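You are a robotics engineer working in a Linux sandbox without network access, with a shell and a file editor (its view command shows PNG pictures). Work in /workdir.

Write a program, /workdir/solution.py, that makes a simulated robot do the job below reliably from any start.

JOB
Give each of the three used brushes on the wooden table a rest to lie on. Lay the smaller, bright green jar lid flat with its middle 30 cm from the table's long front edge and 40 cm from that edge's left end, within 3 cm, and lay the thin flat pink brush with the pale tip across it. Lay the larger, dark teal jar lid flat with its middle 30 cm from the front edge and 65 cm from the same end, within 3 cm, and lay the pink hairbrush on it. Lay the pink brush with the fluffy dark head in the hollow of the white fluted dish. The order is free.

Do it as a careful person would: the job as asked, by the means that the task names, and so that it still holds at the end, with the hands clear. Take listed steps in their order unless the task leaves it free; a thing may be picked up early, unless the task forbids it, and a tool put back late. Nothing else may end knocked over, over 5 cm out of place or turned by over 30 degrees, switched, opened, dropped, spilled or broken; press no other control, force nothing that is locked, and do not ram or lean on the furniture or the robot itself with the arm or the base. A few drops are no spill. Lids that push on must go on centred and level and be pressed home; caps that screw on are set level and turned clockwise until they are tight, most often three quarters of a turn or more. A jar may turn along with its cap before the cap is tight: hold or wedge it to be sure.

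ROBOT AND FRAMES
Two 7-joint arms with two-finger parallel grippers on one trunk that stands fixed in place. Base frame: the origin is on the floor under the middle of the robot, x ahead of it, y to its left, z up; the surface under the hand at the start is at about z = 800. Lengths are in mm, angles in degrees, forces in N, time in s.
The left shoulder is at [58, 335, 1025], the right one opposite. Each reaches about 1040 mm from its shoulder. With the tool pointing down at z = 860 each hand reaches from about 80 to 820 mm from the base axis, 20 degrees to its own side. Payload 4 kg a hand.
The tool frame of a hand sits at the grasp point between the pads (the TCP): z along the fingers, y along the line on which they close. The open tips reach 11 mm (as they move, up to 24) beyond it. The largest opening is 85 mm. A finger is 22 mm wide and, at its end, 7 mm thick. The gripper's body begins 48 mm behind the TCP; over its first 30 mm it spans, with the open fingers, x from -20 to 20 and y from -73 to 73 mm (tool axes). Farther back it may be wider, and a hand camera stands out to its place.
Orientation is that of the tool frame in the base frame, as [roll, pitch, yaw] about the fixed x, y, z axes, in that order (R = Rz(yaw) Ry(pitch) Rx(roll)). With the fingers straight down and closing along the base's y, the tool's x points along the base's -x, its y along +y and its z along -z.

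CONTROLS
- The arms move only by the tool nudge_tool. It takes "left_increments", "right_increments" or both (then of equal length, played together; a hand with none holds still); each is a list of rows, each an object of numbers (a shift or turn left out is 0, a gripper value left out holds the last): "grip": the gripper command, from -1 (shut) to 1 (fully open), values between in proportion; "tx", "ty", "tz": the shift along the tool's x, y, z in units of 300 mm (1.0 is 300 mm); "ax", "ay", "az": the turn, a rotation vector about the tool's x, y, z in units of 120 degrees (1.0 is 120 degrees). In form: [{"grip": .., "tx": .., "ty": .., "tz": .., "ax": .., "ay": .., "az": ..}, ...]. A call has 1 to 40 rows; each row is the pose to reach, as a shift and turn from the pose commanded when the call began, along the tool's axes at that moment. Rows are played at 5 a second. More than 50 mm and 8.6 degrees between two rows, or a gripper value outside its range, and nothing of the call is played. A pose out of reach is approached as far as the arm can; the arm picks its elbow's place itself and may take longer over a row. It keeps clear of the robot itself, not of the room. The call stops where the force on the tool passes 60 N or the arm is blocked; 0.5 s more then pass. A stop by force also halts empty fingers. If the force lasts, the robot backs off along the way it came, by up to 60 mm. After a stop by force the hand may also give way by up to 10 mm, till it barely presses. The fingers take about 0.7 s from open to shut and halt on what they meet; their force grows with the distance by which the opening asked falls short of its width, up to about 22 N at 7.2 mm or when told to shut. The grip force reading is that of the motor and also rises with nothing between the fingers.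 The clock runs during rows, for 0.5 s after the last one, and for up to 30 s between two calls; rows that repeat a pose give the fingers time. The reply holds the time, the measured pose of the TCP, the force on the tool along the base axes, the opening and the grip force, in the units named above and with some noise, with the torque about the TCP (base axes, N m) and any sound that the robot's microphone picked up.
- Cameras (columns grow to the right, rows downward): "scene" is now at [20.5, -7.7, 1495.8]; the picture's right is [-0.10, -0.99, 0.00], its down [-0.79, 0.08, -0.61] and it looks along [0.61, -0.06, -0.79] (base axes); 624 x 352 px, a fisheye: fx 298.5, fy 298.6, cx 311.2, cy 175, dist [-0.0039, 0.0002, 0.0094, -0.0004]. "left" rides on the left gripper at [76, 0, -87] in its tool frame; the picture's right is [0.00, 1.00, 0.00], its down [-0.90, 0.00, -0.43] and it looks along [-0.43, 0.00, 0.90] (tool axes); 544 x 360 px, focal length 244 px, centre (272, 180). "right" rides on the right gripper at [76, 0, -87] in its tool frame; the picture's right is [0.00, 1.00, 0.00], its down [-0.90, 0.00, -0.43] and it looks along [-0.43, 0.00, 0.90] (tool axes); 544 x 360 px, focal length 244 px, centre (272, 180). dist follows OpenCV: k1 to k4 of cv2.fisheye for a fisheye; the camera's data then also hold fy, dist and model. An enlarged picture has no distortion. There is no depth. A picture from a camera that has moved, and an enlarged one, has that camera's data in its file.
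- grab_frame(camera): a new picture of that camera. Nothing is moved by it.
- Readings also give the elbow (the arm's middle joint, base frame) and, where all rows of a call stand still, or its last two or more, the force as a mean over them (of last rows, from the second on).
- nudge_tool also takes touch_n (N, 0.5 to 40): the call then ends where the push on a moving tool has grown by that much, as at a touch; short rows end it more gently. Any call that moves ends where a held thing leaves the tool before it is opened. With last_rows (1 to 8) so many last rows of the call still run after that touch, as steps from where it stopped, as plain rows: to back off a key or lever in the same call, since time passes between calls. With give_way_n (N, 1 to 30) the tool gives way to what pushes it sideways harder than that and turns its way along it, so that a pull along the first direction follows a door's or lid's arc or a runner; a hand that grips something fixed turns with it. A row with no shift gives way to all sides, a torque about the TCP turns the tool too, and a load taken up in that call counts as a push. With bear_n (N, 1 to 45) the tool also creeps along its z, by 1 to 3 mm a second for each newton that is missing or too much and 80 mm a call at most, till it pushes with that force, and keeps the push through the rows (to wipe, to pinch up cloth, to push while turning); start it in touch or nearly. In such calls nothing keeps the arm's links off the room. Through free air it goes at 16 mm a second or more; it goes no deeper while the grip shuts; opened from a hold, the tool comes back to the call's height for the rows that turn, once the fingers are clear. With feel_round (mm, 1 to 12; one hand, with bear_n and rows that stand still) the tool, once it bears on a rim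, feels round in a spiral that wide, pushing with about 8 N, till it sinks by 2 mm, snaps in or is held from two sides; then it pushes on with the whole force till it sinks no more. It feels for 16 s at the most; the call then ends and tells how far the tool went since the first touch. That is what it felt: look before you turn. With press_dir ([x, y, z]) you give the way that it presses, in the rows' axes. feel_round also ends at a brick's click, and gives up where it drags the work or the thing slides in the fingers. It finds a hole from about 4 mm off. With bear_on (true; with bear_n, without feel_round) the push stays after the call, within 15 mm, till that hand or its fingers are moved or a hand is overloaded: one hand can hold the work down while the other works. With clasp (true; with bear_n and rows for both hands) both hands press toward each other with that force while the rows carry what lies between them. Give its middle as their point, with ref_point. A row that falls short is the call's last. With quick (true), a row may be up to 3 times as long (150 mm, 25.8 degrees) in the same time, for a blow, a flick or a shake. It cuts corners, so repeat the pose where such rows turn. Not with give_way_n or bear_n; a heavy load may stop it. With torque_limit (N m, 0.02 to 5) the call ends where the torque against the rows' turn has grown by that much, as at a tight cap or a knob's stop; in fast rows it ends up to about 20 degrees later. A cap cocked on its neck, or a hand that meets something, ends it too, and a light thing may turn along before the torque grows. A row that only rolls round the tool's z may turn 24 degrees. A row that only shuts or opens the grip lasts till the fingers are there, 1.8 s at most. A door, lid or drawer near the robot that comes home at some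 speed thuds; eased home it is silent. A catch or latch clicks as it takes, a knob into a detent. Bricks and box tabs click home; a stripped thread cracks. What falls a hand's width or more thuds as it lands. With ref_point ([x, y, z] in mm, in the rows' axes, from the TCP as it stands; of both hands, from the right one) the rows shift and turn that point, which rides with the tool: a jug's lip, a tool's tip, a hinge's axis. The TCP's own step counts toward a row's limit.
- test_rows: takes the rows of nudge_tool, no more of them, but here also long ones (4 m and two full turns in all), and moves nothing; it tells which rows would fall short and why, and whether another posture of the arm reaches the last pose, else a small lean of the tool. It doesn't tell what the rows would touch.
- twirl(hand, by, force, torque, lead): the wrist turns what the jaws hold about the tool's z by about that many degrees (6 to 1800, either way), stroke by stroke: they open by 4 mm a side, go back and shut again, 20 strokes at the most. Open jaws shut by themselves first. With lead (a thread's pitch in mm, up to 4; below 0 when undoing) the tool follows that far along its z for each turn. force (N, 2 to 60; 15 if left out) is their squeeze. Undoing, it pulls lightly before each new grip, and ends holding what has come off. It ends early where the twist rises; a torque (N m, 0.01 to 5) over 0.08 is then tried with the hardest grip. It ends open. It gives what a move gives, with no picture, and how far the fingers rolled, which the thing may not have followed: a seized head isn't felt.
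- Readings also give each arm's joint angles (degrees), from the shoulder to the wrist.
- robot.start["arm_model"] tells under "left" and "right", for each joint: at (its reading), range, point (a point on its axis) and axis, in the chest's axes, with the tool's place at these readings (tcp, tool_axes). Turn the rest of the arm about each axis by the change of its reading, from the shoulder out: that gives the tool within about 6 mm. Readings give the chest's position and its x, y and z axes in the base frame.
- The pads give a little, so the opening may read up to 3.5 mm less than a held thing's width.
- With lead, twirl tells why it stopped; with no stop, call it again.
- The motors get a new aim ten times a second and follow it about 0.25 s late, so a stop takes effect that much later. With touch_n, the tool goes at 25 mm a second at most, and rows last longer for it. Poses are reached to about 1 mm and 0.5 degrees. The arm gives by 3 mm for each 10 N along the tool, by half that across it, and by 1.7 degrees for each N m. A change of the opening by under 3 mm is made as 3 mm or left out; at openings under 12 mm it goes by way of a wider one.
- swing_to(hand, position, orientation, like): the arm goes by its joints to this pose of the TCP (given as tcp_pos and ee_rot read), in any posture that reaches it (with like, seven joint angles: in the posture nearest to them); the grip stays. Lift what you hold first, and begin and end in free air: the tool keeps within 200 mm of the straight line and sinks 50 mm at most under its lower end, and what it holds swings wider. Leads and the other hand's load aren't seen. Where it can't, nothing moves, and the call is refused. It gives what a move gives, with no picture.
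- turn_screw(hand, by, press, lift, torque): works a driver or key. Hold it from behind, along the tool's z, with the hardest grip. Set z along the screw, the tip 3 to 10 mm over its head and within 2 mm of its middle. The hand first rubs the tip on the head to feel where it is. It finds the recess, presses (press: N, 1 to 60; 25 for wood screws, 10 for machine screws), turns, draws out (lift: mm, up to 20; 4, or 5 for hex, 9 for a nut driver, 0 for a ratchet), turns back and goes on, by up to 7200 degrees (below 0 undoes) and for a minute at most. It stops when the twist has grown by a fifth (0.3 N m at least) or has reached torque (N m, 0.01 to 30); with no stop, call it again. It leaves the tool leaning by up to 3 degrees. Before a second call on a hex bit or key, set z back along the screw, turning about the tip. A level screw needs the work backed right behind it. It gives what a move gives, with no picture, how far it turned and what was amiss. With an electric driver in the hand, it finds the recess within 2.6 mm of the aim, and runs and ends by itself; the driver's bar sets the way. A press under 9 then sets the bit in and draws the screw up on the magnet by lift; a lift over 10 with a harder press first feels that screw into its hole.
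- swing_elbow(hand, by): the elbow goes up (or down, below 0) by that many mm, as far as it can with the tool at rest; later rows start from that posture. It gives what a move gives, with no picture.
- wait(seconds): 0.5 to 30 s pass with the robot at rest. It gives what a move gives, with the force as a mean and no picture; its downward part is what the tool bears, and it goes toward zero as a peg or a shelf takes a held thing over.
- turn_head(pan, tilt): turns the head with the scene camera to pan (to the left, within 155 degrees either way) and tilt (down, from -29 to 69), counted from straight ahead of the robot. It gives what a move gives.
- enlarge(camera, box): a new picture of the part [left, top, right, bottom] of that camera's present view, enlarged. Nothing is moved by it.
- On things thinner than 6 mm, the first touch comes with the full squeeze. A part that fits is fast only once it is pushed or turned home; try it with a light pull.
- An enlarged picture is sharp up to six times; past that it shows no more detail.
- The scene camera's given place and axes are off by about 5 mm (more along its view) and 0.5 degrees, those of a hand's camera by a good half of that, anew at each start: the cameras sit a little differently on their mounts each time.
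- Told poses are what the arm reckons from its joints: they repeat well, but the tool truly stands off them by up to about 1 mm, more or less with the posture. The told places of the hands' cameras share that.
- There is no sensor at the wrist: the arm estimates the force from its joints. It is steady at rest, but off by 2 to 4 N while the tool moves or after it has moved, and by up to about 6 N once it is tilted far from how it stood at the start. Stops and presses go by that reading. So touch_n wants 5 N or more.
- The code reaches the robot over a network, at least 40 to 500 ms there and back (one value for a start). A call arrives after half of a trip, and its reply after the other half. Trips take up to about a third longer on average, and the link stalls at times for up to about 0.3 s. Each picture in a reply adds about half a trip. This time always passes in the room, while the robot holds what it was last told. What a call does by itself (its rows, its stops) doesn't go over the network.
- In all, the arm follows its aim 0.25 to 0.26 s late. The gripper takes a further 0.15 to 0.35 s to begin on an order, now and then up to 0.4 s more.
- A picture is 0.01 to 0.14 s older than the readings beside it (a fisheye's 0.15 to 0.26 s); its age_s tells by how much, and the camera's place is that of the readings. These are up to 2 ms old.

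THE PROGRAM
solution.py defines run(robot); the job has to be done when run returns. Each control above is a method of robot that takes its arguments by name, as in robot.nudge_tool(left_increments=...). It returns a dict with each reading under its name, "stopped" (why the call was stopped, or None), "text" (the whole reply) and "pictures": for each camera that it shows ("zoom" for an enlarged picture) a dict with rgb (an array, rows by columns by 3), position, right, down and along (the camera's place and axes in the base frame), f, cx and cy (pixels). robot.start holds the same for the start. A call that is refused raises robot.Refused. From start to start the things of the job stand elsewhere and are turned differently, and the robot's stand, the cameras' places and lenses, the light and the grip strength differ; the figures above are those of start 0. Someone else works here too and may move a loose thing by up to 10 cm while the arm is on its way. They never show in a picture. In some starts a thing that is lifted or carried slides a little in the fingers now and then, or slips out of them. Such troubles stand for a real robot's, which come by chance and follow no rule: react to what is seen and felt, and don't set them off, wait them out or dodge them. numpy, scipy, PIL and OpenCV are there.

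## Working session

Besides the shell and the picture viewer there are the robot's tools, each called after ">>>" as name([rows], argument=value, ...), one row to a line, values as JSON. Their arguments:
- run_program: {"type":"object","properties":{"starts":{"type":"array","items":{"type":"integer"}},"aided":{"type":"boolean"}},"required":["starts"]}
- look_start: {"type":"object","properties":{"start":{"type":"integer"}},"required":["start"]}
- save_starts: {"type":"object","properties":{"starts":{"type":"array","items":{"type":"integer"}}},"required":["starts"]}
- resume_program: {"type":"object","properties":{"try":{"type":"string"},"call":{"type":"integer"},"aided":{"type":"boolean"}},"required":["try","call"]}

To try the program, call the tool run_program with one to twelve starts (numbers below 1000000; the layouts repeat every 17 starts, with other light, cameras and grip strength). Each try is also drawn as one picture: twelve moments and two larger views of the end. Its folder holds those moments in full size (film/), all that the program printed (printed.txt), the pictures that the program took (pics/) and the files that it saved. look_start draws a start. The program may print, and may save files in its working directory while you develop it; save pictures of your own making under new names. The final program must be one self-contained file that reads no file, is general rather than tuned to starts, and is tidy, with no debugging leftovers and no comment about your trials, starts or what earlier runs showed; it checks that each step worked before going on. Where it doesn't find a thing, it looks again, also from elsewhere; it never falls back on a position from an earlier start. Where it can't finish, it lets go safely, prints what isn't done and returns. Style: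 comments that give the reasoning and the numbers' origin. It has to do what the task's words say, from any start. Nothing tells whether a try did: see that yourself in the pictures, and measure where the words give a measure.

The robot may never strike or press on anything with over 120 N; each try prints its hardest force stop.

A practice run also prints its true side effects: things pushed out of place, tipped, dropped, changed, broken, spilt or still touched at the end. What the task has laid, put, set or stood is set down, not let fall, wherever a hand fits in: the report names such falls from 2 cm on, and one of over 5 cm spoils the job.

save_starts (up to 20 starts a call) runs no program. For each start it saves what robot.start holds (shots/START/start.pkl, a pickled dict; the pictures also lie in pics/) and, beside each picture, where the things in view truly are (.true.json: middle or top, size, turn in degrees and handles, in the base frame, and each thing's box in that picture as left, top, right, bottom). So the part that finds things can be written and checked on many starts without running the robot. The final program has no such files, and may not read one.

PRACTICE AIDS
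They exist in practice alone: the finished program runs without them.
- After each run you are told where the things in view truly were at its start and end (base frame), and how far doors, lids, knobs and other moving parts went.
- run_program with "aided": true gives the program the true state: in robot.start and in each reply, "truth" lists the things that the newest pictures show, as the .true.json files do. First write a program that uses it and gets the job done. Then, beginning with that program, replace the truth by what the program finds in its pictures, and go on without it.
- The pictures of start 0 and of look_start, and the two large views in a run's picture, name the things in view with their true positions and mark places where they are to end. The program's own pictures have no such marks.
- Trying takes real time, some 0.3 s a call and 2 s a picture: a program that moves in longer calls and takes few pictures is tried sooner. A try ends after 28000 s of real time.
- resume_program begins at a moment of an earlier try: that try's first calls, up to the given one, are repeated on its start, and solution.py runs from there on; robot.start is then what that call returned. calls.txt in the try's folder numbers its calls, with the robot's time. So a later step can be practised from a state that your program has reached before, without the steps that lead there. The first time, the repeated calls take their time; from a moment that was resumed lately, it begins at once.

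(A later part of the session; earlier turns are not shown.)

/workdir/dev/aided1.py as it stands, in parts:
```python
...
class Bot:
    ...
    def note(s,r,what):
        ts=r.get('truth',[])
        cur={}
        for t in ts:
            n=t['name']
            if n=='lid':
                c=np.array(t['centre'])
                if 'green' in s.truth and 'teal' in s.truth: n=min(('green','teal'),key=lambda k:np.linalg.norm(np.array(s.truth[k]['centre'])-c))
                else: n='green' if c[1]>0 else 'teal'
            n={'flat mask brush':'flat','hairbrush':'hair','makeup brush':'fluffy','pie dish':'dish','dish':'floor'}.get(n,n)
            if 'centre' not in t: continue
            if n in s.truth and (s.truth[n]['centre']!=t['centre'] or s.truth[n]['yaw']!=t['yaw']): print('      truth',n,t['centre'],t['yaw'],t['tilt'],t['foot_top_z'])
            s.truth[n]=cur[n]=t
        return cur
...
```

```bash
cd /workdir; grep -v sachet runs/004_start0/printed.txt | cut -c1-190 | head -90; ls runs/004_start0
```

```text
  1 1.3 move left [ 481.  252. 1061.] -180 0 err [0.  0.1 0. ] -0.0 0.0 F [0.1, 0.1, 0.0] w 85.1 0.1 [-21  23 -47  83  17  82 154] None []
  2 5.2 move left [ 350.  600. 1060.] -60 0 err [-0.5  0.3 -0.3] 0.3 0.3 F [0.5, -0.9, -0.1] w 85.1 0.0 [-54  13 -13  90   3  78 100] None []
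  3 6.1 move right [ 424. -177. 1062.] 180 0 err [-0.1  0.1  0. ] 0.0 0.0 F [0.4, 0.0, 0.1] w 85.1 0.1 [-15  19 -52  89  15  80 142] None []
  4 10.0 move right [ 350. -600. 1060.] 60 0 err [-0.2  0.3 -0.3] -0.2 0.4 F [0.5, 0.8, -0.6] w 85.1 0.2 [-54  13 -14  89   3  78 100] None []
corner [320. 550.]
  8 15.3 move left [ 450.  420. 1060.] -135 0 err [-0.1  0.3  0.3] -0.1 -0.2 F [0.0, -0.1, -0.2] w 85.1 0.1 [-40  16 -35  88   9  78 139] None []
 10 17.3 move left [ 450.  420. 1060.] -135 0 err [0. 0. 0.] 0.0 -0.2 F [0.1, -0.1, -0.3] w 85.1 0.0 [-40  16 -35  88   9  78 139] None []
 11 20.8 move left [ 350.  600. 1060.] -60 0 err [ 0.5 -0.4 -0.9] 0.1 0.4 F [0.5, -1.1, -1.2] w 85.1 0.0 [-54  13 -14  89   3  78 100] None []
 12 23.9 move right [ 720. -251.  950.] 7 0 err [-0.7  0.2 -2.2] -0.0 -0.3 F [0.3, 0.5, 0.5] w 85.1 0.0 [ 5 57 -8 33  7 91 -2] None []
 13 25.0 move right [ 720. -251.  900.] 7 0 err [ 0.1 -0.3 -0.5] 0.2 0.0 F [0.7, 0.5, 0.1] w 85.1 0.0 [ 4 58 -9 41  7 82 -2] None []
 15 26.6 move right [ 720. -251.  847.] 7 0 err [0.7 0.1 0.3] 0.2 0.0 F [1.1, 0.6, 0.0] w 85.1 0.0 [ 4 60 -8 46  8 75 -3] None []
 17 29.0 move right [ 720. -251.  817.] 7 0 err [-0.7  0.2 -0.3] -0.1 0.0 F [0.4, 0.4, 0.4] w 85.1 0.0 [ 4 61 -8 48  7 71 -3] None []
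 19 31.3 grip right 0 F [0.4, 0.5, 0.4] [-0.04, 0.37, 0.04] w 71.3 22.1 None
      truth teal [721.0, -251.0, 835.0] -90.0 0 [830.0, 840.0]
 20 32.4 move right [ 720. -251.  847.] 7 0 err [0.7 0.2 0.5] -0.1 0.1 F [0.6, 0.6, -0.8] w 71.3 21.6 [ 4 60 -8 46  7 75 -3] None []
      truth teal [721.0, -252.0, 834.0] -90.0 0 [830.0, 839.0]
   load [0.7, 0.4, -0.7] [-0.07, 0.19, -0.16]
      truth teal [621.0, -101.0, 835.0] -90.0 0 [830.0, 840.0]
 23 36.0 move right [ 620. -100.  847.] 7 0 err [ 0.  -0.4  0.3] -0.1 0.2 F [0.8, 0.4, -1.1] w 71.3 21.8 [ 18  51  -9  66   8  64 -20] None []
      truth teal [620.0, -101.0, 835.0] -90.0 0 [830.0, 839.0]
      truth teal [620.0, -100.0, 812.0] -90.0 1 [807.0, 818.0]
 25 37.4 move right [ 620. -100.  825.] 7 0 err [ 0.   0.3 -0.1] -0.1 -0.4 F [0.2, 1.0, -0.1] w 71.3 22.2 [ 18  52 -10  66   8  62 -20] None []
      truth teal [621.0, -100.0, 805.0] -90.0 0 [800.0, 810.0]
 26 39.9 move right [ 620. -100.  813.] 7 0 err [0.  0.2 4.3] 0.5 0.2 F [-1.0, -0.1, 0.0] w 71.3 21.7 [ 18  53  -9  68   8  60 -20] stopped in row 8 (right hand): the force on the tool chang
 28 41.6 grip right 85 F [-1.0, -0.1, -0.3] [-0.06, 0.0, 0.01] w 85.1 0.1 None
 29 43.4 move right [ 620. -100.  900.] 8 0 err [-0.6  0.5  0.3] -0.0 0.0 F [1.0, -0.1, -0.9] w 85.1 0.0 [ 18  47 -10  62   8  71 -19] None []
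 31 46.6 move right [491.  27. 900.] 90 0 err [ 0.3 -0.1 -1.2] -0.0 -0.1 F [0.4, 0.4, -1.0] w 85.1 0.0 [ 24  45 -29  73  22  68  35] None []
 33 48.2 move right [491.  27. 851.] 90 0 err [ 0.5  0.1 -0. ] -0.1 -0.2 F [0.3, 1.0, -0.6] w 85.1 0.0 [ 25  48 -28  77  23  61  34] None []
 35 50.4 move right [491.  27. 821.] 90 0 err [-0.4  0.1 -0.1] -0.1 -0.2 F [-0.4, 0.8, 0.9] w 85.1 0.1 [ 26  50 -27  79  24  57  33] None []
      truth hair [491.0, 50.0, 820.0] -90.0 3 [798.0, 841.0]
 37 52.8 grip right 0 F [0.2, 0.4, 0.1] [-0.08, 0.13, -0.17] w 62.8 22.1 None
      truth hair [492.0, 50.0, 850.0] -90.0 3 [828.0, 872.0]
 38 53.9 move right [491.  27. 851.] 90 0 err [ 0.4 -0.1  0.3] -0.1 0.1 F [0.9, 0.0, -1.9] w 62.8 21.7 [ 25  48 -28  77  23  61  34] None []
   load [1.0, 0.0, -1.8] [-0.1, 0.2, -0.18]
      truth hair [622.0, -84.0, 851.0] -90.0 3 [829.0, 872.0]
 41 57.5 move right [ 621. -107.  851.] 90 0 err [-0.1  0.6  1.1] -0.1 0.2 F [-0.1, 1.7, -1.5] w 62.8 22.1 [  8  53 -29  65  24  67  53] None []
      truth hair [621.0, -84.0, 850.0] -90.0 3 [829.0, 872.0]
      truth hair [622.0, -84.0, 837.0] -89.0 3 [814.0, 859.0]
 43 58.7 move right [ 621. -107.  838.] 90 0 err [ 0.3  0.  -0.2] 0.5 -0.4 F [0.9, -0.1, -1.0] w 62.8 22.0 [  9  54 -28  66  25  66  53] None []
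      truth hair [622.0, -85.0, 829.0] -90.0 3 [808.0, 851.0]
 44 61.1 move right [ 621. -107.  826.] 90 0 err [ 0.3 -0.5  4.2] -0.1 0.1 F [0.4, -0.3, 0.4] w 62.8 22.1 [  9  54 -28  67  25  64  53] stopped in row 8 (right hand): the force on the tool c
 46 63.0 grip right 85 F [0.6, -0.2, 0.0] [0.11, 0.19, 0.05] w 85.1 0.0 None
 47 64.7 move right [ 621. -108.  900.] 90 0 err [-0.3  0.5  0. ] -0.0 0.0 F [-0.4, -0.4, -1.5] w 85.1 0.0 [  9  50 -29  62  23  73  54] None []
 49 66.9 move right [363. -43. 900.] 93 0 err [-0.4 -0.6  0.9] -0.2 -0.1 F [0.2, 0.5, 1.2] w 85.1 0.1 [ 20  28 -33 104  19  53  31] None []
 51 68.8 move right [363. -43. 856.] 93 0 err [-0.1  0.6 -0.1] 0.3 0.1 F [-0.6, 0.3, -0.4] w 45.2 0.0 [ 22  33 -31 107  22  47  29] None []
 53 71.0 move right [363. -43. 826.] 93 0 err [ 0.1 -0.2 -0.8] -0.1 0.0 F [0.8, -0.1, 0.2] w 45.2 0.1 [ 24  36 -28 109  25  41  26] None []
      truth fluffy [364.0, -43.0, 816.0] 92.0 0 [800.0, 832.0]
 55 73.0 grip right 0 F [0.9, -0.1, 0.3] [-0.03, 0.27, 0.0] w 14.0 21.8 None
      truth fluffy [364.0, -42.0, 882.0] 93.0 0 [866.0, 897.0]
 56 74.7 move right [363. -43. 891.] 93 0 err [0.5 0.5 0.5] -0.1 0.1 F [-0.4, 0.9, -1.3] w 14.0 21.6 [ 20  29 -33 104  20  52  31] None []
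      truth fluffy [364.0, -42.0, 881.0] 93.0 0 [866.0, 897.0]
      truth fluffy [364.0, -43.0, 881.0] 93.0 0 [865.0, 897.0]
   load [-0.4, 1.1, -1.3] [-0.26, -0.02, -0.19]
      truth fluffy [495.0, -374.0, 882.0] 93.0 0 [865.0, 898.0]
 59 79.3 move right [ 495. -374.  891.] 93 0 err [ 0.1 -0.2  0.6] -0.0 -0.3 F [-0.1, -0.1, -1.4] w 14.0 21.9 [-28  32 -32 101  21  54  80] None []
      truth fluffy [495.0, -375.0, 882.0] 93.0 0 [865.0, 898.0]
      truth fluffy [496.0, -373.0, 831.0] 93.0 0 [815.0, 847.0]
 61 81.0 move right [ 495. -374.  841.] 93 0 err [ 0.4  0.8 -0.2] -0.1 0.2 F [0.4, 0.7, -0.9] w 14.0 21.3 [-26  36 -30 104  24  46  77] None []
      truth fluffy [495.0, -374.0, 823.0] 93.0 0 [807.0, 838.0]
 62 83.5 move right [ 495. -374.  829.] 93 0 err [-0.1  0.4  3.6] 0.0 0.1 F [0.1, 0.3, 0.4] w 14.0 21.6 [-26  37 -29 105  24  45  77] stopped in row 8 (right hand): the force on the tool cha
      truth fluffy [495.0, -373.0, 823.0] 93.0 0 [807.0, 838.0]
 64 85.6 grip right 45 F [0.3, 0.2, 0.1] [0.05, 0.21, -0.04] w 44.8 0.0 None
 65 87.1 move right [ 495. -374.  900.] 93 0 err [-0.7 -0.3  0. ] -0.0 -0.0 F [0.6, -0.6, -0.4] w 44.8 0.1 [-28  30 -33 100  20  55  81] None []
 67 88.5 move right [ 494. -374.  950.] 93 0 err [ 0.7 -0.4  0.4] 0.1 0.0 F [-0.8, 0.1, -1.0] w 44.8 0.0 [-30  27 -35  96  17  63  83] None []
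 68 91.4 move right [ 350. -600. 1060.] 60 0 err [ 0.9  0.8 -0.1] 0.2 -0.1 F [-0.1, 0.5, -0.2] w 84.8 0.1 [-60  14 -22  89   6  78  98] None []
 69 94.7 move left [530. 299. 950.] -4 0 err [-0.6  1.6  0.1] -0.1 -0.3 F [0.6, -1.7, -0.6] w 85.1 0.1 [12 27 14 90 -7 64  7] None []
 70 96.5 move left [530. 299. 900.] -4 0 err [ 0.3 -1.1 -0.1] -0.1 0.3 F [-0.7, -0.9, -0.7] w 85.1 0.1 [12 30 13 95 -8 56  8] None []
 72 98.2 move left [530. 299. 847.] -4 0 err [-0.3  0.3  0.2] 0.4 0.0 F [-0.5, -0.4, -1.1] w 85.1 0.1 [11 35 12 98 -9 48  8] None []
 74 100.6 move left [530. 299. 817.] -4 0 err [ 0.4  0.1 -0.1] -0.1 -0.1 F [0.2, -0.9, -0.4] w 85.1 0.0 [ 11  38  11 100 -10  43   9] None []
 76 102.8 grip left 0 F [0.4, -1.0, -0.6] [0.23, -0.09, 0.04] w 71.6 21.9 None
      truth green [530.0, 300.0, 835.0] -90.0 0 [830.0, 839.0]
 77 103.9 move left [530. 299. 847.] -4 0 err [ 0.1  0.1 -0.3] -0.1 -0.1 F [-0.2, -1.2, -0.9] w 71.6 21.4 [ 12  35  13  98 -10  48  10] None []
   load [-0.2, -1.4, -0.8] [0.23, -0.12, -0.03]
      truth green [620.0, 151.0, 835.0] -90.0 0 [830.0, 840.0]
 80 107.3 move left [620. 150. 847.] -4 0 err [0.4 0.2 0.1] -0.0 0.0 F [0.0, 0.2, -0.3] w 71.6 21.8 [ 24  48  12  71 -10  62  -6] None []
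      truth green [620.0, 151.0, 813.0] -90.0 0 [808.0, 818.0]
 82 108.8 move left [620. 150. 825.] -4 0 err [-0.7  0.1 -0. ] -0.0 0.1 F [-0.6, -0.5, 0.1] w 71.6 21.8 [ 24  49  12  73 -11  59  -6] None []
      truth green [620.0, 151.0, 805.0] -90.0 0 [800.0, 810.0]
 83 111.3 move left [620. 150. 813.] -4 0 err [ 0.  -0.1  4.1] -0.0 0.1 F [-1.0, 0.5, 1.1] w 71.6 21.9 [ 24  50  12  73 -11  58  -6] stopped in row 8 (left hand): the force on the tool chang
 85 113.1 grip left 85 F [-1.2, 0.8, 0.3] [0.01, -0.12, -0.01] w 84.8 0.0 None
 86 114.9 move left [620. 150. 900.] -4 0 err [ 0.6 -0.1  0.3] 0.5 -0.2 F [0.6, -1.0, -1.0] w 84.8 0.0 [24 45 13 67 -9 70 -8] None []
 88 118.1 move left [400. 249. 900.] -90 0 err [ 0.6  1.3 -0.5] -0.5 -0.0 F [0.9, -0.6, 0.5] w 84.8 0.1 [  4  17 -11 117   4  46  73] None []
 90 120.0 move left [400. 249. 856.] -90 0 err [-0.7 -0.9  0.4] 0.2 0.0 F [-0.4, -0.7, 0.2] w 40.3 0.1 [  6  23 -10 120   6  38  70] None []
 92 122.4 move left [400. 249. 826.] -90 0 err [ 0.2  0.2 -1. ] 0.2 -0.0 F [1.1, -1.0, 0.8] w 40.3 0.1 [  6  27  -9 122   8  32  69] None []
      truth flat [401.0, 249.0, 804.0] -90.0 0 [800.0, 808.0]
 94 124.3 grip left 0 F [1.1, -0.8, 1.0] [0.13, 0.26, -0.07] w 12.1 22.2 None
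      truth flat [399.0, 249.0, 832.0] -90.0 1 [826.0, 838.0]
 95 126.0 move left [400. 249. 856.] -90 0 err [-0.9 -0.1 -0.2] -0.3 0.1 F [-0.1, -1.8, -0.2] w 12.1 22.0 [  6  22  -9 120   5  37  72] None []
   load [-0.2, -1.4, -0.2] [0.26, -0.11, -0.2]
      truth flat [621.0, 152.0, 832.0] -90.0 1 [827.0, 838.0]
calls.txt
film
film.png
log.json
pics
printed.txt
solution.py
```

View /workdir/runs/004_start0/film.png

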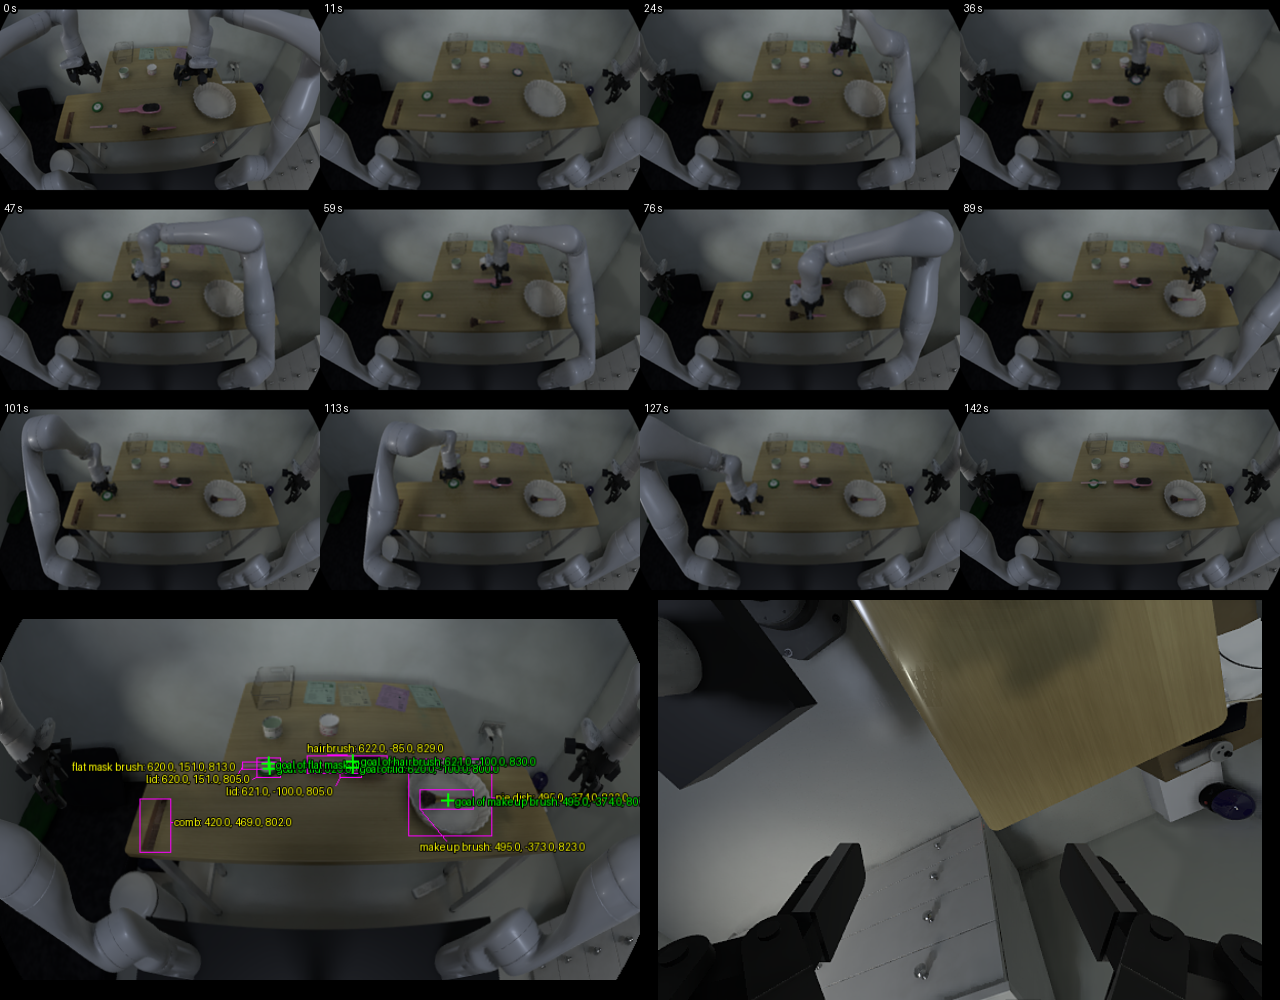

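```bash
cd /workdir; sed -i "s/if 'centre' not in t: continue/if 'centre' not in t or 'sachet' in n: continue/" dev/aided1.py; cp dev/aided1.py solution.py
```

```text
(no output)
```

>>> run_program(starts=[2,3,4,5,6,7,8,9,11,12,14,16], aided=true)

```text
start 2: the program ran to its end; ended at 157 s after 114 calls; force stops 0; side effects: none; picture: runs/005_start2/film.png
truly, at the start (base frame, mm): lid middle [495.0, 320.0, 805.0], turned -90.0 degrees; wooden table top [835.0, -50.0, 800.0], turned -90.0 degrees; flat mask brush middle [360.0, 285.0, 804.0], turned 72.0 degrees; lid middle [685.0, -230.0, 805.0], turned -90.0 degrees; hairbrush middle [456.0, 70.0, 820.0], turned -90.0 degrees; makeup brush middle [345.0, 20.0, 816.0], turned -90.0 degrees; dish top [452.0, -355.0, 807.0], turned -142.0 degrees; pie dish middle [452.0, -355.0, 822.0], turned -142.0 degrees; comb middle [385.0, 490.0, 802.0], turned 0.0 degrees; clay mask jar middle [755.0, 150.0, 825.0], turned -90.0 degrees; face cream jar middle [780.0, -25.0, 825.0], turned -34.0 degrees
truly, at the end (base frame, mm): lid middle [585.0, 171.0, 805.0], turned -90.0 degrees; flat mask brush middle [585.0, 172.0, 813.0], turned 90.0 degrees; lid middle [585.0, -79.0, 805.0], turned -91.0 degrees; hairbrush middle [586.0, -63.0, 829.0], turned -90.0 degrees; makeup brush middle [452.0, -355.0, 823.0], turned -90.0 degrees; dish top [452.0, -355.0, 807.0], turned -142.0 degrees; comb middle [385.0, 490.0, 802.0], turned 0.0 degrees; pie dish middle [452.0, -355.0, 822.0], turned -142.0 degrees
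[ 0.4 -0.2  0.4] -0.1 -0.3 F [-1.0, -0.4, 0.9] w 40.1 0.0 [ 53  34  48 119 -38  43 -50] None []
 99 137.5 grip left 0 F [-1.0, -0.5, 1.5] [-0.07, -0.23, -0.02] w 12.0 23.8 None
      truth flat [412.0, 203.0, 833.0] 69.0 1 [828.0, 837.0]
100 138.6 move left [413. 202. 856.] 69 0 err [-0.4 -0.3 -0.3] 0.0 0.1 F [1.0, 1.6, -1.4] w 12.0 23.8 [ 56  31  51 117 -33  47 -54] None []
      truth flat [413.0, 203.0, 833.0] 69.0 1 [828.0, 837.0]
      truth flat [413.0, 203.0, 832.0] 69.0 1 [828.0, 837.0]
   load [1.0, 1.5, -1.2] [-0.28, 0.04, 0.01]
      truth flat [585.0, 171.0, 833.0] 90.0 1 [829.0, 838.0]
103 142.2 move left [585. 171. 856.] 90 0 err [ 0.6 -0.6  0.1] 0.0 0.1 F [1.3, -0.4, -0.2] w 12.0 24.0 [ 44  51  52  81 -41  68 -77] None []
      truth flat [584.0, 172.0, 821.0] 90.0 1 [816.0, 826.0]
105 143.5 move left [585. 171. 843.] 90 0 err [-0.8  0.1  0.4] -0.0 0.1 F [-0.1, -0.5, 1.3] w 12.0 24.0 [ 44  51  51  83 -41  66 -76] None []
      truth flat [585.0, 173.0, 813.0] 90.0 0 [809.0, 818.0]
106 146.1 move left [585. 171. 831.] 90 0 err [0.  0.8 4.6] -0.0 -0.1 F [-0.7, -1.4, 0.8] w 12.0 23.7 [ 43  52  50  83 -42  65 -76] stopped in row 9 (left hand): the force on the tool changed by as much as was asked; the commanded pose now lies on the row's line, as far along as the tool got []
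      truth flat [585.0, 172.0, 813.0] 90.0 0 [809.0, 818.0]
108 148.1 grip left 40 F [-0.7, -1.6, 0.3] [0.07, -0.09, 0.15] w 40.1 0.1 None
109 149.6 move left [585. 172. 900.] 90 0 err [ 0.3 -0.9  0.1] -0.0 0.0 F [-0.9, -1.3, 0.9] w 40.1 0.0 [ 44  47  52  78 -38  73 -79] None []
111 151.3 move left [585. 171. 950.] 90 0 err [-0.8  0.7  0.3] 0.0 -0.1 F [0.7, -2.1, 0.4] w 40.1 0.1 [ 44  44  54  74 -35  79 -82] None []
112 155.8 move left [ 350.  600. 1060.] -60 0 err [ 0.7 -0.3 -0.5] -0.2 0.2 F [0.5, -2.0, 1.5] w 85.2 0.0 [-28  12  19  91  -4  78 108] None []
{'green': ([585.0, 171.0, 805.0], -90.0, 0, [800.0, 809.0]), 'flat': ([585.0, 172.0, 813.0], 90.0, 0, [809.0, 818.0]), 'teal': ([585.0, -79.0, 805.0], -91.0, 0, [800.0, 809.0]), 'hair': ([586.0, -63.0, 829.0], -90.0, 3, [808.0, 851.0]), 'fluffy': ([452.0, -355.0, 823.0], -90.0, 0, [807.0, 838.0]), 'dish': ([452.0, -355.0, 822.0], -142.0, 0, [800.0, 845.0]), 'comb': ([385.0, 490.0, 802.0], 0.0, 0, [800.0, 804.0]), 'clay mask jar': ([755.0, 150.0, 825.0], -90.0, 0, [800.0, 849.0]), 'face cream jar': ([780.0, -25.0, 825.0], -34.0, 0, [800.0, 849.0]), 'clear organiser bin': ([997.0, 213.0, 837.0], -91.0, 0, [800.0, 875.0])}

start 3: the program ran to its end; ended at 135 s after 109 calls; force stops 0; side effects: none; picture: runs/005_start3/film.png
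truly, at the start (base frame, mm): lid middle [530.0, 180.0, 805.0], turned -90.0 degrees; wooden table top [835.0, -100.0, 800.0], turned -90.0 degrees; flat mask brush middle [400.0, 130.0, 804.0], turned -90.0 degrees; lid middle [720.0, -370.0, 805.0], turned -90.0 degrees; hairbrush middle [491.0, -70.0, 820.0], turned -90.0 degrees; makeup brush middle [395.0, -104.0, 816.0], turned -85.0 degrees; dish top [455.0, -448.0, 807.0], turned 80.0 degrees; pie dish middle [455.0, -448.0, 822.0], turned 80.0 degrees; comb middle [420.0, 350.0, 802.0], turned 0.0 degrees; clay mask jar middle [769.0, 15.0, 825.0], turned 95.0 degrees
truly, at the end (base frame, mm): lid middle [621.0, 32.0, 805.0], turned -91.0 degrees; flat mask brush middle [621.0, 32.0, 813.0], turned -90.0 degrees; lid middle [620.0, -218.0, 805.0], turned -90.0 degrees; hairbrush middle [621.0, -203.0, 829.0], turned -90.0 degrees; makeup brush middle [455.0, -448.0, 823.0], turned -85.0 degrees; dish top [455.0, -448.0, 807.0], turned 80.0 degrees; pie dish middle [455.0, -448.0, 822.0], turned 80.0 degrees; comb middle [420.0, 350.0, 802.0], turned 0.0 degrees
112  12  42  48] None []
 92 115.6 move left [400. 130. 826.] -90 0 err [0.2 0.5 0. ] 0.0 0.1 F [1.4, -3.1, -0.8] w 40.3 0.0 [ 19  31 -16 114  14  37  47] None []
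      truth flat [401.0, 130.0, 804.0] -90.0 0 [800.0, 808.0]
 94 117.3 grip left 0 F [1.3, -1.4, 0.8] [0.14, 0.13, 0.12] w 12.0 26.6 None
      truth flat [401.0, 130.0, 834.0] -90.0 1 [829.0, 839.0]
 95 118.3 move left [400. 130. 856.] -90 0 err [0.2 0.7 0.4] -0.0 0.1 F [0.3, 0.1, 0.3] w 12.0 26.8 [ 17  28 -17 112  12  42  49] None []
   load [-0.3, -0.1, 0.1] [-0.08, -0.14, -0.01]
      truth flat [621.0, 31.0, 835.0] -90.0 1 [830.0, 840.0]
 98 122.3 move left [621.  32. 856.] -90 0 err [-0.3 -0.6  1. ] 0.0 0.2 F [-0.9, -1.5, 0.7] w 12.0 26.4 [ 22  55 -15  56  13  70  55] None []
      truth flat [622.0, 32.0, 822.0] -90.0 1 [817.0, 827.0]
100 123.3 move left [621.  32. 843.] -90 0 err [0.4 0.6 0.5] 0.0 0.1 F [0.5, -0.5, 0.7] w 12.0 26.9 [ 22  56 -15  57  13  69  55] None []
      truth flat [621.0, 32.0, 814.0] -90.0 0 [809.0, 818.0]
101 125.7 move left [621.  32. 831.] -90 0 err [0.  0.  4.2] -0.1 0.0 F [0.4, -2.7, 2.2] w 12.0 27.0 [ 22  56 -15  57  13  68  55] stopped in row 9 (left hand): the force on the tool changed by as much as was asked; the commanded pose now lies on the row's line, as far along as the tool got []
      truth flat [621.0, 32.0, 813.0] -90.0 0 [809.0, 817.0]
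103 127.4 grip left 40 F [0.2, -2.5, 1.3] [0.34, -0.09, -0.05] w 40.0 0.1 None
104 128.8 move left [621.  32. 900.] -90 0 err [-0.6 -0.2  0.1] 0.0 0.0 F [-0.1, -0.4, 0.5] w 40.0 0.0 [ 22  53 -16  52  13  77  56] None []
106 130.0 move left [620.  32. 950.] -90 0 err [ 0.7 -0.2  0.6] 0.0 -0.0 F [0.1, -0.7, -0.4] w 40.0 0.1 [ 22  51 -16  46  12  84  56] None []
107 134.4 move left [ 350.  600. 1060.] -60 0 err [ 0.9 -0.6  1.1] -0.1 0.1 F [0.1, -1.6, 1.5] w 84.8 0.1 [-42  12   2  90   0  78 104] None []
{'green': ([621.0, 32.0, 805.0], -91.0, 0, [800.0, 809.0]), 'flat': ([621.0, 32.0, 813.0], -90.0, 0, [809.0, 817.0]), 'teal': ([620.0, -218.0, 805.0], -90.0, 0, [800.0, 809.0]), 'hair': ([621.0, -203.0, 829.0], -90.0, 3, [808.0, 851.0]), 'fluffy': ([455.0, -448.0, 823.0], -85.0, 0, [807.0, 838.0]), 'dish': ([455.0, -448.0, 822.0], 80.0, 0, [800.0, 845.0]), 'comb': ([420.0, 350.0, 802.0], 0.0, 0, [800.0, 804.0]), 'clay mask jar': ([769.0, 15.0, 825.0], 95.0, 0, [800.0, 849.0]), 'face cream jar': ([773.0, -116.0, 825.0], 91.0, 0, [800.0, 849.0]), 'clear organiser bin': ([997.0, 163.0, 837.0], -91.0, 0, [800.0, 875.0])}

start 4: the program ran to its end; ended at 132 s after 109 calls; force stops 0; side effects: none; picture: runs/005_start4/film.png
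truly, at the start (base frame, mm): lid middle [530.0, 196.0, 805.0], turned -90.0 degrees; wooden table top [835.0, -100.0, 800.0], turned -90.0 degrees; flat mask brush middle [400.0, 146.0, 804.0], turned -90.0 degrees; lid middle [720.0, -354.0, 805.0], turned -90.0 degrees; hairbrush middle [491.0, -54.0, 820.0], turned -90.0 degrees; makeup brush middle [380.0, -104.0, 816.0], turned -90.0 degrees; dish top [455.0, -416.0, 807.0], turned 64.0 degrees; pie dish middle [455.0, -416.0, 822.0], turned 64.0 degrees; comb middle [420.0, 366.0, 802.0], turned 0.0 degrees; clay mask jar middle [764.0, 12.0, 825.0], turned 77.0 degrees
truly, at the end (base frame, mm): lid middle [621.0, 47.0, 805.0], turned -90.0 degrees; wooden table top [835.0, -100.0, 800.0], turned -90.0 degrees; flat mask brush middle [622.0, 46.0, 813.0], turned -90.0 degrees; lid middle [621.0, -203.0, 805.0], turned -90.0 degrees; hairbrush middle [622.0, -187.0, 829.0], turned -90.0 degrees; makeup brush middle [455.0, -417.0, 823.0], turned -90.0 degrees; dish top [455.0, -416.0, 807.0], turned 64.0 degrees; pie dish middle [455.0, -416.0, 822.0], turned 64.0 degrees; comb middle [420.0, 366.0, 802.0], turned 0.0 degrees
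.8 move left [400. 146. 856.] -90 0 err [-0.3 -0.3 -0.3] 0.0 -0.2 F [-1.3, 0.6, 0.6] w 40.0 0.1 [ 16  27 -17 113  12  42  50] None []
 92 111.8 move left [400. 146. 826.] -90 0 err [-0.3  0.8  0. ] 0.0 -0.2 F [-0.4, 1.3, 0.9] w 40.0 0.1 [ 17  30 -16 115  13  37  49] None []
 94 113.7 grip left 0 F [-0.4, 1.3, 0.8] [-0.35, -0.2, 0.13] w 12.0 22.7 None
      truth flat [401.0, 145.0, 833.0] -90.0 1 [828.0, 838.0]
 95 115.5 move left [400. 146. 856.] -90 0 err [ 0.3 -0.2 -0.9] 0.0 0.3 F [-1.0, -0.2, 0.0] w 12.0 22.9 [ 15  27 -17 114  12  41  50] None []
   load [-0.9, -0.2, 0.0] [-0.09, -0.26, 0.02]
      truth flat [621.0, 46.0, 833.0] -90.0 0 [829.0, 837.0]
 98 119.3 move left [621.  47. 856.] -90 0 err [-0.7  0.1 -1. ] 0.1 -0.2 F [-2.1, 0.3, 1.5] w 12.0 22.8 [ 20  54 -15  58  13  69  56] None []
      truth flat [621.0, 47.0, 822.0] -90.0 0 [817.0, 826.0]
100 120.4 move left [621.  47. 843.] -90 0 err [-0.3  0.5  0.4] -0.5 0.2 F [0.3, -0.5, 0.4] w 12.0 23.0 [ 20  55 -15  59  13  68  56] None []
      truth flat [622.0, 46.0, 813.0] -90.0 0 [809.0, 818.0]
101 122.8 move left [621.  47. 831.] -90 0 err [ 0.1 -0.3  4.1] 0.1 -0.0 F [-1.6, 1.8, 2.4] w 12.0 22.4 [ 20  55 -15  59  13  67  56] stopped in row 9 (left hand): the force on the tool changed by as much as was asked; the commanded pose now lies on the row's line, as far along as the tool got []
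103 124.5 grip left 40 F [-1.3, 1.5, 2.2] [-0.18, -0.28, 0.02] w 40.0 0.1 None
104 125.9 move left [621.  47. 900.] -90 0 err [ 0.2 -0.2  0.1] -0.0 0.1 F [0.4, -0.1, 1.0] w 40.0 0.1 [ 20  52 -16  54  12  76  56] None []
106 127.2 move left [621.  46. 950.] -90 0 err [-0.1 -0.5 -0.4] 0.0 -0.1 F [-0.3, 0.9, 0.7] w 40.0 0.1 [ 21  50 -16  48  12  83  57] None []
107 131.4 move left [ 350.  600. 1060.] -60 0 err [-0.7 -1.9  0.9] 0.2 0.0 F [-1.9, -0.8, 0.2] w 85.3 0.0 [-42  12   2  90   0  78 103] None []
{'green': ([621.0, 47.0, 805.0], -90.0, 0, [800.0, 809.0]), 'flat': ([622.0, 46.0, 813.0], -90.0, 0, [809.0, 817.0]), 'teal': ([621.0, -203.0, 805.0], -90.0, 0, [800.0, 809.0]), 'hair': ([622.0, -187.0, 829.0], -90.0, 3, [808.0, 851.0]), 'fluffy': ([455.0, -417.0, 823.0], -90.0, 0, [807.0, 838.0]), 'dish': ([455.0, -416.0, 822.0], 64.0, 0, [800.0, 845.0]), 'comb': ([420.0, 366.0, 802.0], 0.0, 0, [800.0, 804.0]), 'clay mask jar': ([764.0, 12.0, 825.0], 77.0, 0, [800.0, 849.0]), 'face cream jar': ([775.0, -138.0, 825.0], 112.0, 0, [800.0, 849.0]), 'clear organiser bin': ([997.0, 163.0, 837.0], -91.0, 0, [800.0, 875.0])}

start 5: the program ran to its end; ended at 164 s after 109 calls; force stops 0; side effects: none; picture: runs/005_start5/film.png
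truly, at the start (base frame, mm): lid middle [497.0, 270.0, 805.0], turned -90.0 degrees; wooden table top [835.0, -100.0, 800.0], turned -90.0 degrees; flat mask brush middle [367.0, 220.0, 804.0], turned -90.0 degrees; lid middle [687.0, -280.0, 805.0], turned -90.0 degrees; hairbrush middle [458.0, 20.0, 820.0], turned -90.0 degrees; makeup brush middle [347.0, -30.0, 816.0], turned -90.0 degrees; dish top [458.0, -415.0, 807.0], turned -112.0 degrees; pie dish middle [458.0, -415.0, 822.0], turned -112.0 degrees; comb middle [387.0, 440.0, 802.0], turned 0.0 degrees; clay mask jar middle [757.0, 100.0, 825.0], turned -90.0 degrees; face cream jar middle [729.0, -47.0, 825.0], turned -150.0 degrees
truly, at the end (base frame, mm): lid middle [587.0, 121.0, 805.0], turned -90.0 degrees; wooden table top [835.0, -100.0, 800.0], turned -90.0 degrees; flat mask brush middle [588.0, 120.0, 813.0], turned -90.0 degrees; lid middle [587.0, -129.0, 805.0], turned -90.0 degrees; hairbrush middle [587.0, -113.0, 829.0], turned -90.0 degrees; makeup brush middle [457.0, -416.0, 823.0], turned -90.0 degrees; dish top [458.0, -415.0, 807.0], turned -112.0 degrees; comb middle [387.0, 440.0, 802.0], turned 0.0 degrees; pie dish middle [458.0, -415.0, 822.0], turned -112.0 degrees
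  44  69] None []
 90 135.8 move left [367. 220. 856.] -90 0 err [ 0.4  0.3 -0.1] 0.2 -0.1 F [0.0, 0.5, -0.4] w 40.2 0.1 [ 18  20  -1 124   1  36  70] None []
 92 138.6 move left [367. 220. 826.] -90 0 err [-0.4  0.3  0.5] 0.2 -0.1 F [1.3, -0.9, 0.2] w 40.2 0.0 [ 18  24  -1 126   1  30  69] None []
 94 141.5 grip left 0 F [1.0, -0.3, -0.8] [0.12, 0.08, -0.06] w 12.1 25.0 None
      truth flat [368.0, 219.0, 833.0] -90.0 1 [829.0, 837.0]
 95 142.8 move left [367. 220. 856.] -90 0 err [ 0.8 -0.3 -0.2] -0.3 -0.1 F [-1.0, 0.3, -1.5] w 12.1 24.3 [ 18  20  -2 124   1  36  70] None []
   load [-0.9, 0.2, -1.5] [0.1, -0.12, -0.13]
      truth flat [587.0, 122.0, 834.0] -90.0 0 [830.0, 838.0]
 98 148.3 move left [587. 121. 856.] -90 0 err [0.  0.9 0.6] 0.3 -0.1 F [0.4, -0.5, -0.7] w 12.1 24.5 [21 44 -1 76  1 60 68] None []
      truth flat [588.0, 120.0, 821.0] -90.0 0 [817.0, 825.0]
100 150.7 move left [587. 121. 843.] -90 0 err [ 0.2 -0.4  0.5] -0.2 -0.1 F [0.9, 0.5, -0.3] w 12.1 25.0 [21 46 -1 77  1 58 68] None []
      truth flat [588.0, 120.0, 813.0] -90.0 0 [809.0, 817.0]
101 153.3 move left [587. 121. 831.] -90 0 err [ 0.3 -0.4  4.6] -0.2 0.0 F [-0.9, -0.8, 0.8] w 12.1 24.3 [21 46 -1 76  1 57 68] stopped in row 9 (left hand): the force on the tool changed by as much as was asked; the commanded pose now lies on the row's line, as far along as the tool got []
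103 155.6 grip left 40 F [-0.7, -0.7, 0.3] [0.21, -0.18, -0.08] w 40.2 0.1 None
104 157.3 move left [588. 121. 900.] -90 0 err [-0.4  0.5 -0.4] -0.0 0.0 F [0.3, -0.4, -1.0] w 40.2 0.1 [21 42 -2 72  1 66 68] None []
106 159.3 move left [587. 121. 950.] -90 0 err [0.2 0.2 0.7] 0.0 -0.0 F [-1.6, 1.2, 0.1] w 40.2 0.1 [20 39 -2 67  1 73 68] None []
107 163.0 move left [ 350.  600. 1060.] -60 0 err [-2.7  0.1 -2.4] 0.3 0.4 F [3.1, -0.2, -0.7] w 85.0 0.1 [-28  12  20  91  -5  78 108] None []
{'green': ([587.0, 121.0, 805.0], -90.0, 0, [800.0, 809.0]), 'flat': ([588.0, 120.0, 813.0], -90.0, 0, [809.0, 817.0]), 'teal': ([587.0, -129.0, 805.0], -90.0, 0, [800.0, 809.0]), 'hair': ([587.0, -113.0, 829.0], -90.0, 3, [808.0, 851.0]), 'fluffy': ([457.0, -416.0, 823.0], -90.0, 0, [807.0, 838.0]), 'dish': ([458.0, -415.0, 822.0], -112.0, 0, [800.0, 845.0]), 'comb': ([387.0, 440.0, 802.0], 0.0, 0, [800.0, 804.0]), 'clay mask jar': ([757.0, 100.0, 825.0], -90.0, 0, [800.0, 849.0]), 'face cream jar': ([729.0, -47.0, 825.0], -150.0, 0, [800.0, 849.0]), 'clear organiser bin': ([997.0, 163.0, 837.0], -91.0, 0, [800.0, 875.0])}

start 6: the program ran to its end; ended at 187 s after 114 calls; force stops 0; side effects: none; picture: runs/005_start6/film.png
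truly, at the start (base frame, mm): lid middle [480.0, 255.0, 805.0], turned -90.0 degrees; wooden table top [785.0, -150.0, 800.0], turned -90.0 degrees; flat mask brush middle [340.0, 203.0, 804.0], turned -153.0 degrees; lid middle [670.0, -295.0, 805.0], turned -90.0 degrees; hairbrush middle [441.0, 5.0, 820.0], turned -90.0 degrees; makeup brush middle [311.0, -35.0, 816.0], turned -85.0 degrees; dish top [388.0, -403.0, 807.0], turned 84.0 degrees; pie dish middle [388.0, -403.0, 822.0], turned 84.0 degrees; comb middle [370.0, 425.0, 802.0], turned 0.0 degrees; clay mask jar middle [740.0, 85.0, 825.0], turned -90.0 degrees; face cream jar middle [711.0, -51.0, 825.0], turned 101.0 degrees
truly, at the end (base frame, mm): lid middle [569.0, 105.0, 805.0], turned -90.0 degrees; wooden table top [785.0, -150.0, 800.0], turned -90.0 degrees; flat mask brush middle [570.0, 104.0, 813.0], turned -90.0 degrees; lid middle [640.0, -205.0, 805.0], turned -67.0 degrees; hairbrush middle [577.0, -95.0, 820.0], turned -90.0 degrees; makeup brush middle [388.0, -404.0, 823.0], turned -85.0 degrees; dish top [388.0, -403.0, 807.0], turned 84.0 degrees; comb middle [370.0, 425.0, 802.0], turned 0.0 degrees; pie dish middle [388.0, -403.0, 822.0], turned 84.0 degrees
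7  35 -43] None []
 97 159.5 move left [340. 203. 826.] 27 0 err [ 0.3 -0.2  0.3] -0.1 0.3 F [2.6, 2.1, 0.7] w 40.0 0.1 [ 34  22  12 130 -10  28 -41] None []
      truth flat [341.0, 202.0, 804.0] -153.0 0 [800.0, 808.0]
 99 162.3 grip left 0 F [2.7, 2.1, 0.7] [-0.24, 0.29, 0.09] w 12.0 45.1 None
      truth flat [340.0, 202.0, 833.0] -153.0 0 [829.0, 838.0]
100 163.7 move left [340. 203. 856.] 27 0 err [-0.3 -0.3 -0.6] -0.0 -0.1 F [1.1, 0.1, -0.8] w 12.0 45.2 [ 35  18  14 128  -8  35 -43] None []
   load [0.9, -0.2, -0.2] [-0.02, -0.06, -0.04]
      truth flat [570.0, 104.0, 834.0] -90.0 0 [829.0, 838.0]
103 168.8 move left [569. 105. 856.] 90 0 err [ 0.3  0.2 -0.1] -0.3 0.1 F [0.1, 0.0, 0.1] w 12.0 44.5 [ 40  46  30  79 -24  62 -96] None []
      truth flat [569.0, 103.0, 821.0] -90.0 0 [817.0, 826.0]
105 170.9 move left [569. 105. 843.] 90 0 err [-0.5 -0.3  0. ] 0.2 0.0 F [0.6, -0.4, 1.8] w 12.0 44.5 [ 40  46  30  80 -24  60 -96] None []
      truth flat [570.0, 104.0, 814.0] -90.0 0 [809.0, 818.0]
106 174.1 move left [569. 105. 831.] 90 0 err [-0.3  0.4  4.2] 0.2 0.0 F [-0.4, 1.2, 0.9] w 12.0 44.7 [ 40  47  29  80 -25  59 -96] stopped in row 9 (left hand): the force on the tool changed by as much as was asked; the commanded pose now lies on the row's line, as far along as the tool got []
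      truth flat [570.0, 104.0, 813.0] -90.0 0 [809.0, 817.0]
108 176.7 grip left 40 F [-0.2, 1.5, 0.1] [-0.22, -0.15, 0.01] w 39.5 0.2 None
109 178.4 move left [569. 106. 900.] 90 0 err [0.1 0.2 0. ] 0.0 0.0 F [2.8, 0.7, -1.1] w 39.5 0.2 [ 40  42  31  76 -22  67 -98] None []
111 180.7 move left [569. 106. 950.] 90 0 err [-0.2  0.1  0.2] -0.0 0.0 F [1.7, 1.9, -0.6] w 39.5 0.0 [ 40  40  32  72 -20  74 -99] None []
112 185.5 move left [ 350.  600. 1060.] -60 0 err [ 0.6  1.  -2.5] -0.2 0.5 F [0.3, 0.7, 0.5] w 85.2 0.0 [-60  14 -21  89   5  78  98] None []
{'green': ([569.0, 105.0, 805.0], -90.0, 0, [800.0, 809.0]), 'flat': ([570.0, 104.0, 813.0], -90.0, 0, [809.0, 817.0]), 'teal': ([640.0, -205.0, 805.0], -67.0, 0, [800.0, 809.0]), 'hair': ([577.0, -95.0, 820.0], -90.0, 3, [798.0, 842.0]), 'fluffy': ([388.0, -404.0, 823.0], -85.0, 0, [807.0, 838.0]), 'dish': ([388.0, -403.0, 822.0], 84.0, 0, [800.0, 845.0]), 'comb': ([370.0, 425.0, 802.0], 0.0, 0, [800.0, 804.0]), 'clay mask jar': ([740.0, 85.0, 825.0], -90.0, 0, [800.0, 849.0]), 'face cream jar': ([711.0, -51.0, 825.0], 101.0, 0, [800.0, 849.0]), 'clear organiser bin': ([947.0, 113.0, 837.0], -91.0, 0, [800.0, 875.0])}

start 7: the program ran to its end; ended at 139 s after 110 calls; force stops 0; side effects: none; picture: runs/005_start7/film.png
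truly, at the start (base frame, mm): lid middle [530.0, 212.0, 805.0], turned -90.0 degrees; wooden table top [835.0, -50.0, 800.0], turned -90.0 degrees; flat mask brush middle [398.0, 178.0, 804.0], turned 58.0 degrees; lid middle [720.0, -338.0, 805.0], turned -90.0 degrees; hairbrush middle [491.0, -38.0, 820.0], turned -90.0 degrees; makeup brush middle [380.0, -88.0, 816.0], turned -90.0 degrees; dish top [471.0, -526.0, 807.0], turned -156.0 degrees; pie dish middle [471.0, -526.0, 822.0], turned -156.0 degrees; comb middle [420.0, 382.0, 802.0], turned 0.0 degrees; face cream jar middle [778.0, -89.0, 825.0], turned -140.0 degrees; clay mask jar middle [805.0, 42.0, 825.0], turned 32.0 degrees
truly, at the end (base frame, mm): lid middle [620.0, 64.0, 805.0], turned -90.0 degrees; wooden table top [835.0, -50.0, 800.0], turned -90.0 degrees; flat mask brush middle [620.0, 64.0, 813.0], turned 90.0 degrees; lid middle [620.0, -187.0, 805.0], turned -89.0 degrees; hairbrush middle [621.0, -172.0, 829.0], turned -90.0 degrees; makeup brush middle [471.0, -526.0, 823.0], turned -90.0 degrees; dish top [471.0, -526.0, 807.0], turned -156.0 degrees; pie dish middle [471.0, -526.0, 822.0], turned -156.0 degrees; comb middle [420.0, 382.0, 802.0], turned 0.0 degrees
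, -0.8] w 40.3 0.1 [ 37  25  17 117 -11  40 -71] None []
 93 119.3 move left [398. 178. 826.] 58 0 err [0.  0.2 0.4] 0.1 -0.2 F [-0.2, -0.9, 0.6] w 40.3 0.0 [ 35  28  15 119 -13  34 -69] None []
 95 121.1 grip left 0 F [-0.1, -0.8, 0.8] [0.11, -0.05, 0.06] w 11.9 32.8 None
      truth flat [398.0, 178.0, 834.0] 58.0 1 [829.0, 838.0]
 96 122.2 move left [398. 178. 856.] 58 0 err [0.  0.5 0.3] 0.1 0.2 F [0.9, 0.7, -0.1] w 11.9 32.8 [ 37  24  17 117 -11  40 -71] None []
      truth flat [398.0, 178.0, 833.0] 58.0 1 [829.0, 838.0]
   load [1.0, 0.7, 0.1] [-0.25, 0.04, -0.14]
      truth flat [620.0, 63.0, 833.0] 90.0 1 [829.0, 838.0]
 99 126.0 move left [620.  64. 856.] 90 0 err [-0.3 -0.7 -0.4] -0.3 0.1 F [-0.9, -1.3, -0.8] w 11.9 32.6 [  36   53   24   61  -20   70 -103] None []
      truth flat [620.0, 63.0, 821.0] 90.0 0 [816.0, 825.0]
101 127.0 move left [620.  64. 843.] 90 0 err [-0.5 -1.  -0.4] 0.1 0.1 F [1.3, 1.5, 1.2] w 11.9 32.9 [  36   53   24   63  -21   68 -103] None []
      truth flat [620.0, 64.0, 813.0] 90.0 0 [809.0, 818.0]
102 129.6 move left [620.  64. 831.] 90 0 err [0.3 0.  4.4] -0.0 -0.1 F [1.1, -0.1, 0.7] w 11.9 32.9 [  36   54   24   63  -21   67 -103] stopped in row 8 (left hand): the force on the tool changed by as much as was asked; the commanded pose now lies on the row's line, as far along as the tool got []
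104 131.4 grip left 40 F [1.3, -0.1, 0.2] [-0.06, 0.18, 0.04] w 40.0 0.0 None
105 132.8 move left [620.  64. 900.] 90 0 err [0.6 0.2 0.4] 0.1 -0.0 F [2.6, -0.3, -0.8] w 40.0 0.0 [  36   50   25   58  -20   76 -104] None []
107 134.3 move left [621.  64. 950.] 90 0 err [-0.9  0.2 -0.4] -0.1 -0.1 F [1.1, -0.2, -1.0] w 40.0 0.1 [  35   48   25   53  -19   82 -105] None []
108 138.7 move left [ 350.  600. 1060.] -60 0 err [-0.2 -0.1 -0.3] -0.2 0.1 F [1.1, -0.7, -0.6] w 85.3 0.0 [-71  15 -36  89   9  78  94] None []
{'green': ([620.0, 64.0, 805.0], -90.0, 0, [800.0, 809.0]), 'flat': ([620.0, 64.0, 813.0], 90.0, 0, [809.0, 818.0]), 'teal': ([620.0, -187.0, 805.0], -89.0, 0, [800.0, 809.0]), 'hair': ([621.0, -172.0, 829.0], -90.0, 3, [808.0, 851.0]), 'fluffy': ([471.0, -526.0, 823.0], -90.0, 0, [807.0, 838.0]), 'dish': ([471.0, -526.0, 822.0], -156.0, 0, [800.0, 845.0]), 'comb': ([420.0, 382.0, 802.0], 0.0, 0, [800.0, 804.0]), 'face cream jar': ([778.0, -89.0, 825.0], -140.0, 0, [800.0, 849.0]), 'clay mask jar': ([805.0, 42.0, 825.0], 32.0, 0, [800.0, 849.0]), 'clear organiser bin': ([997.0, 213.0, 837.0], -91.0, 0, [800.0, 875.0])}

start 8: the program ran to its end; ended at 143 s after 110 calls; force stops 0; side effects: none; picture: runs/005_start8/film.png
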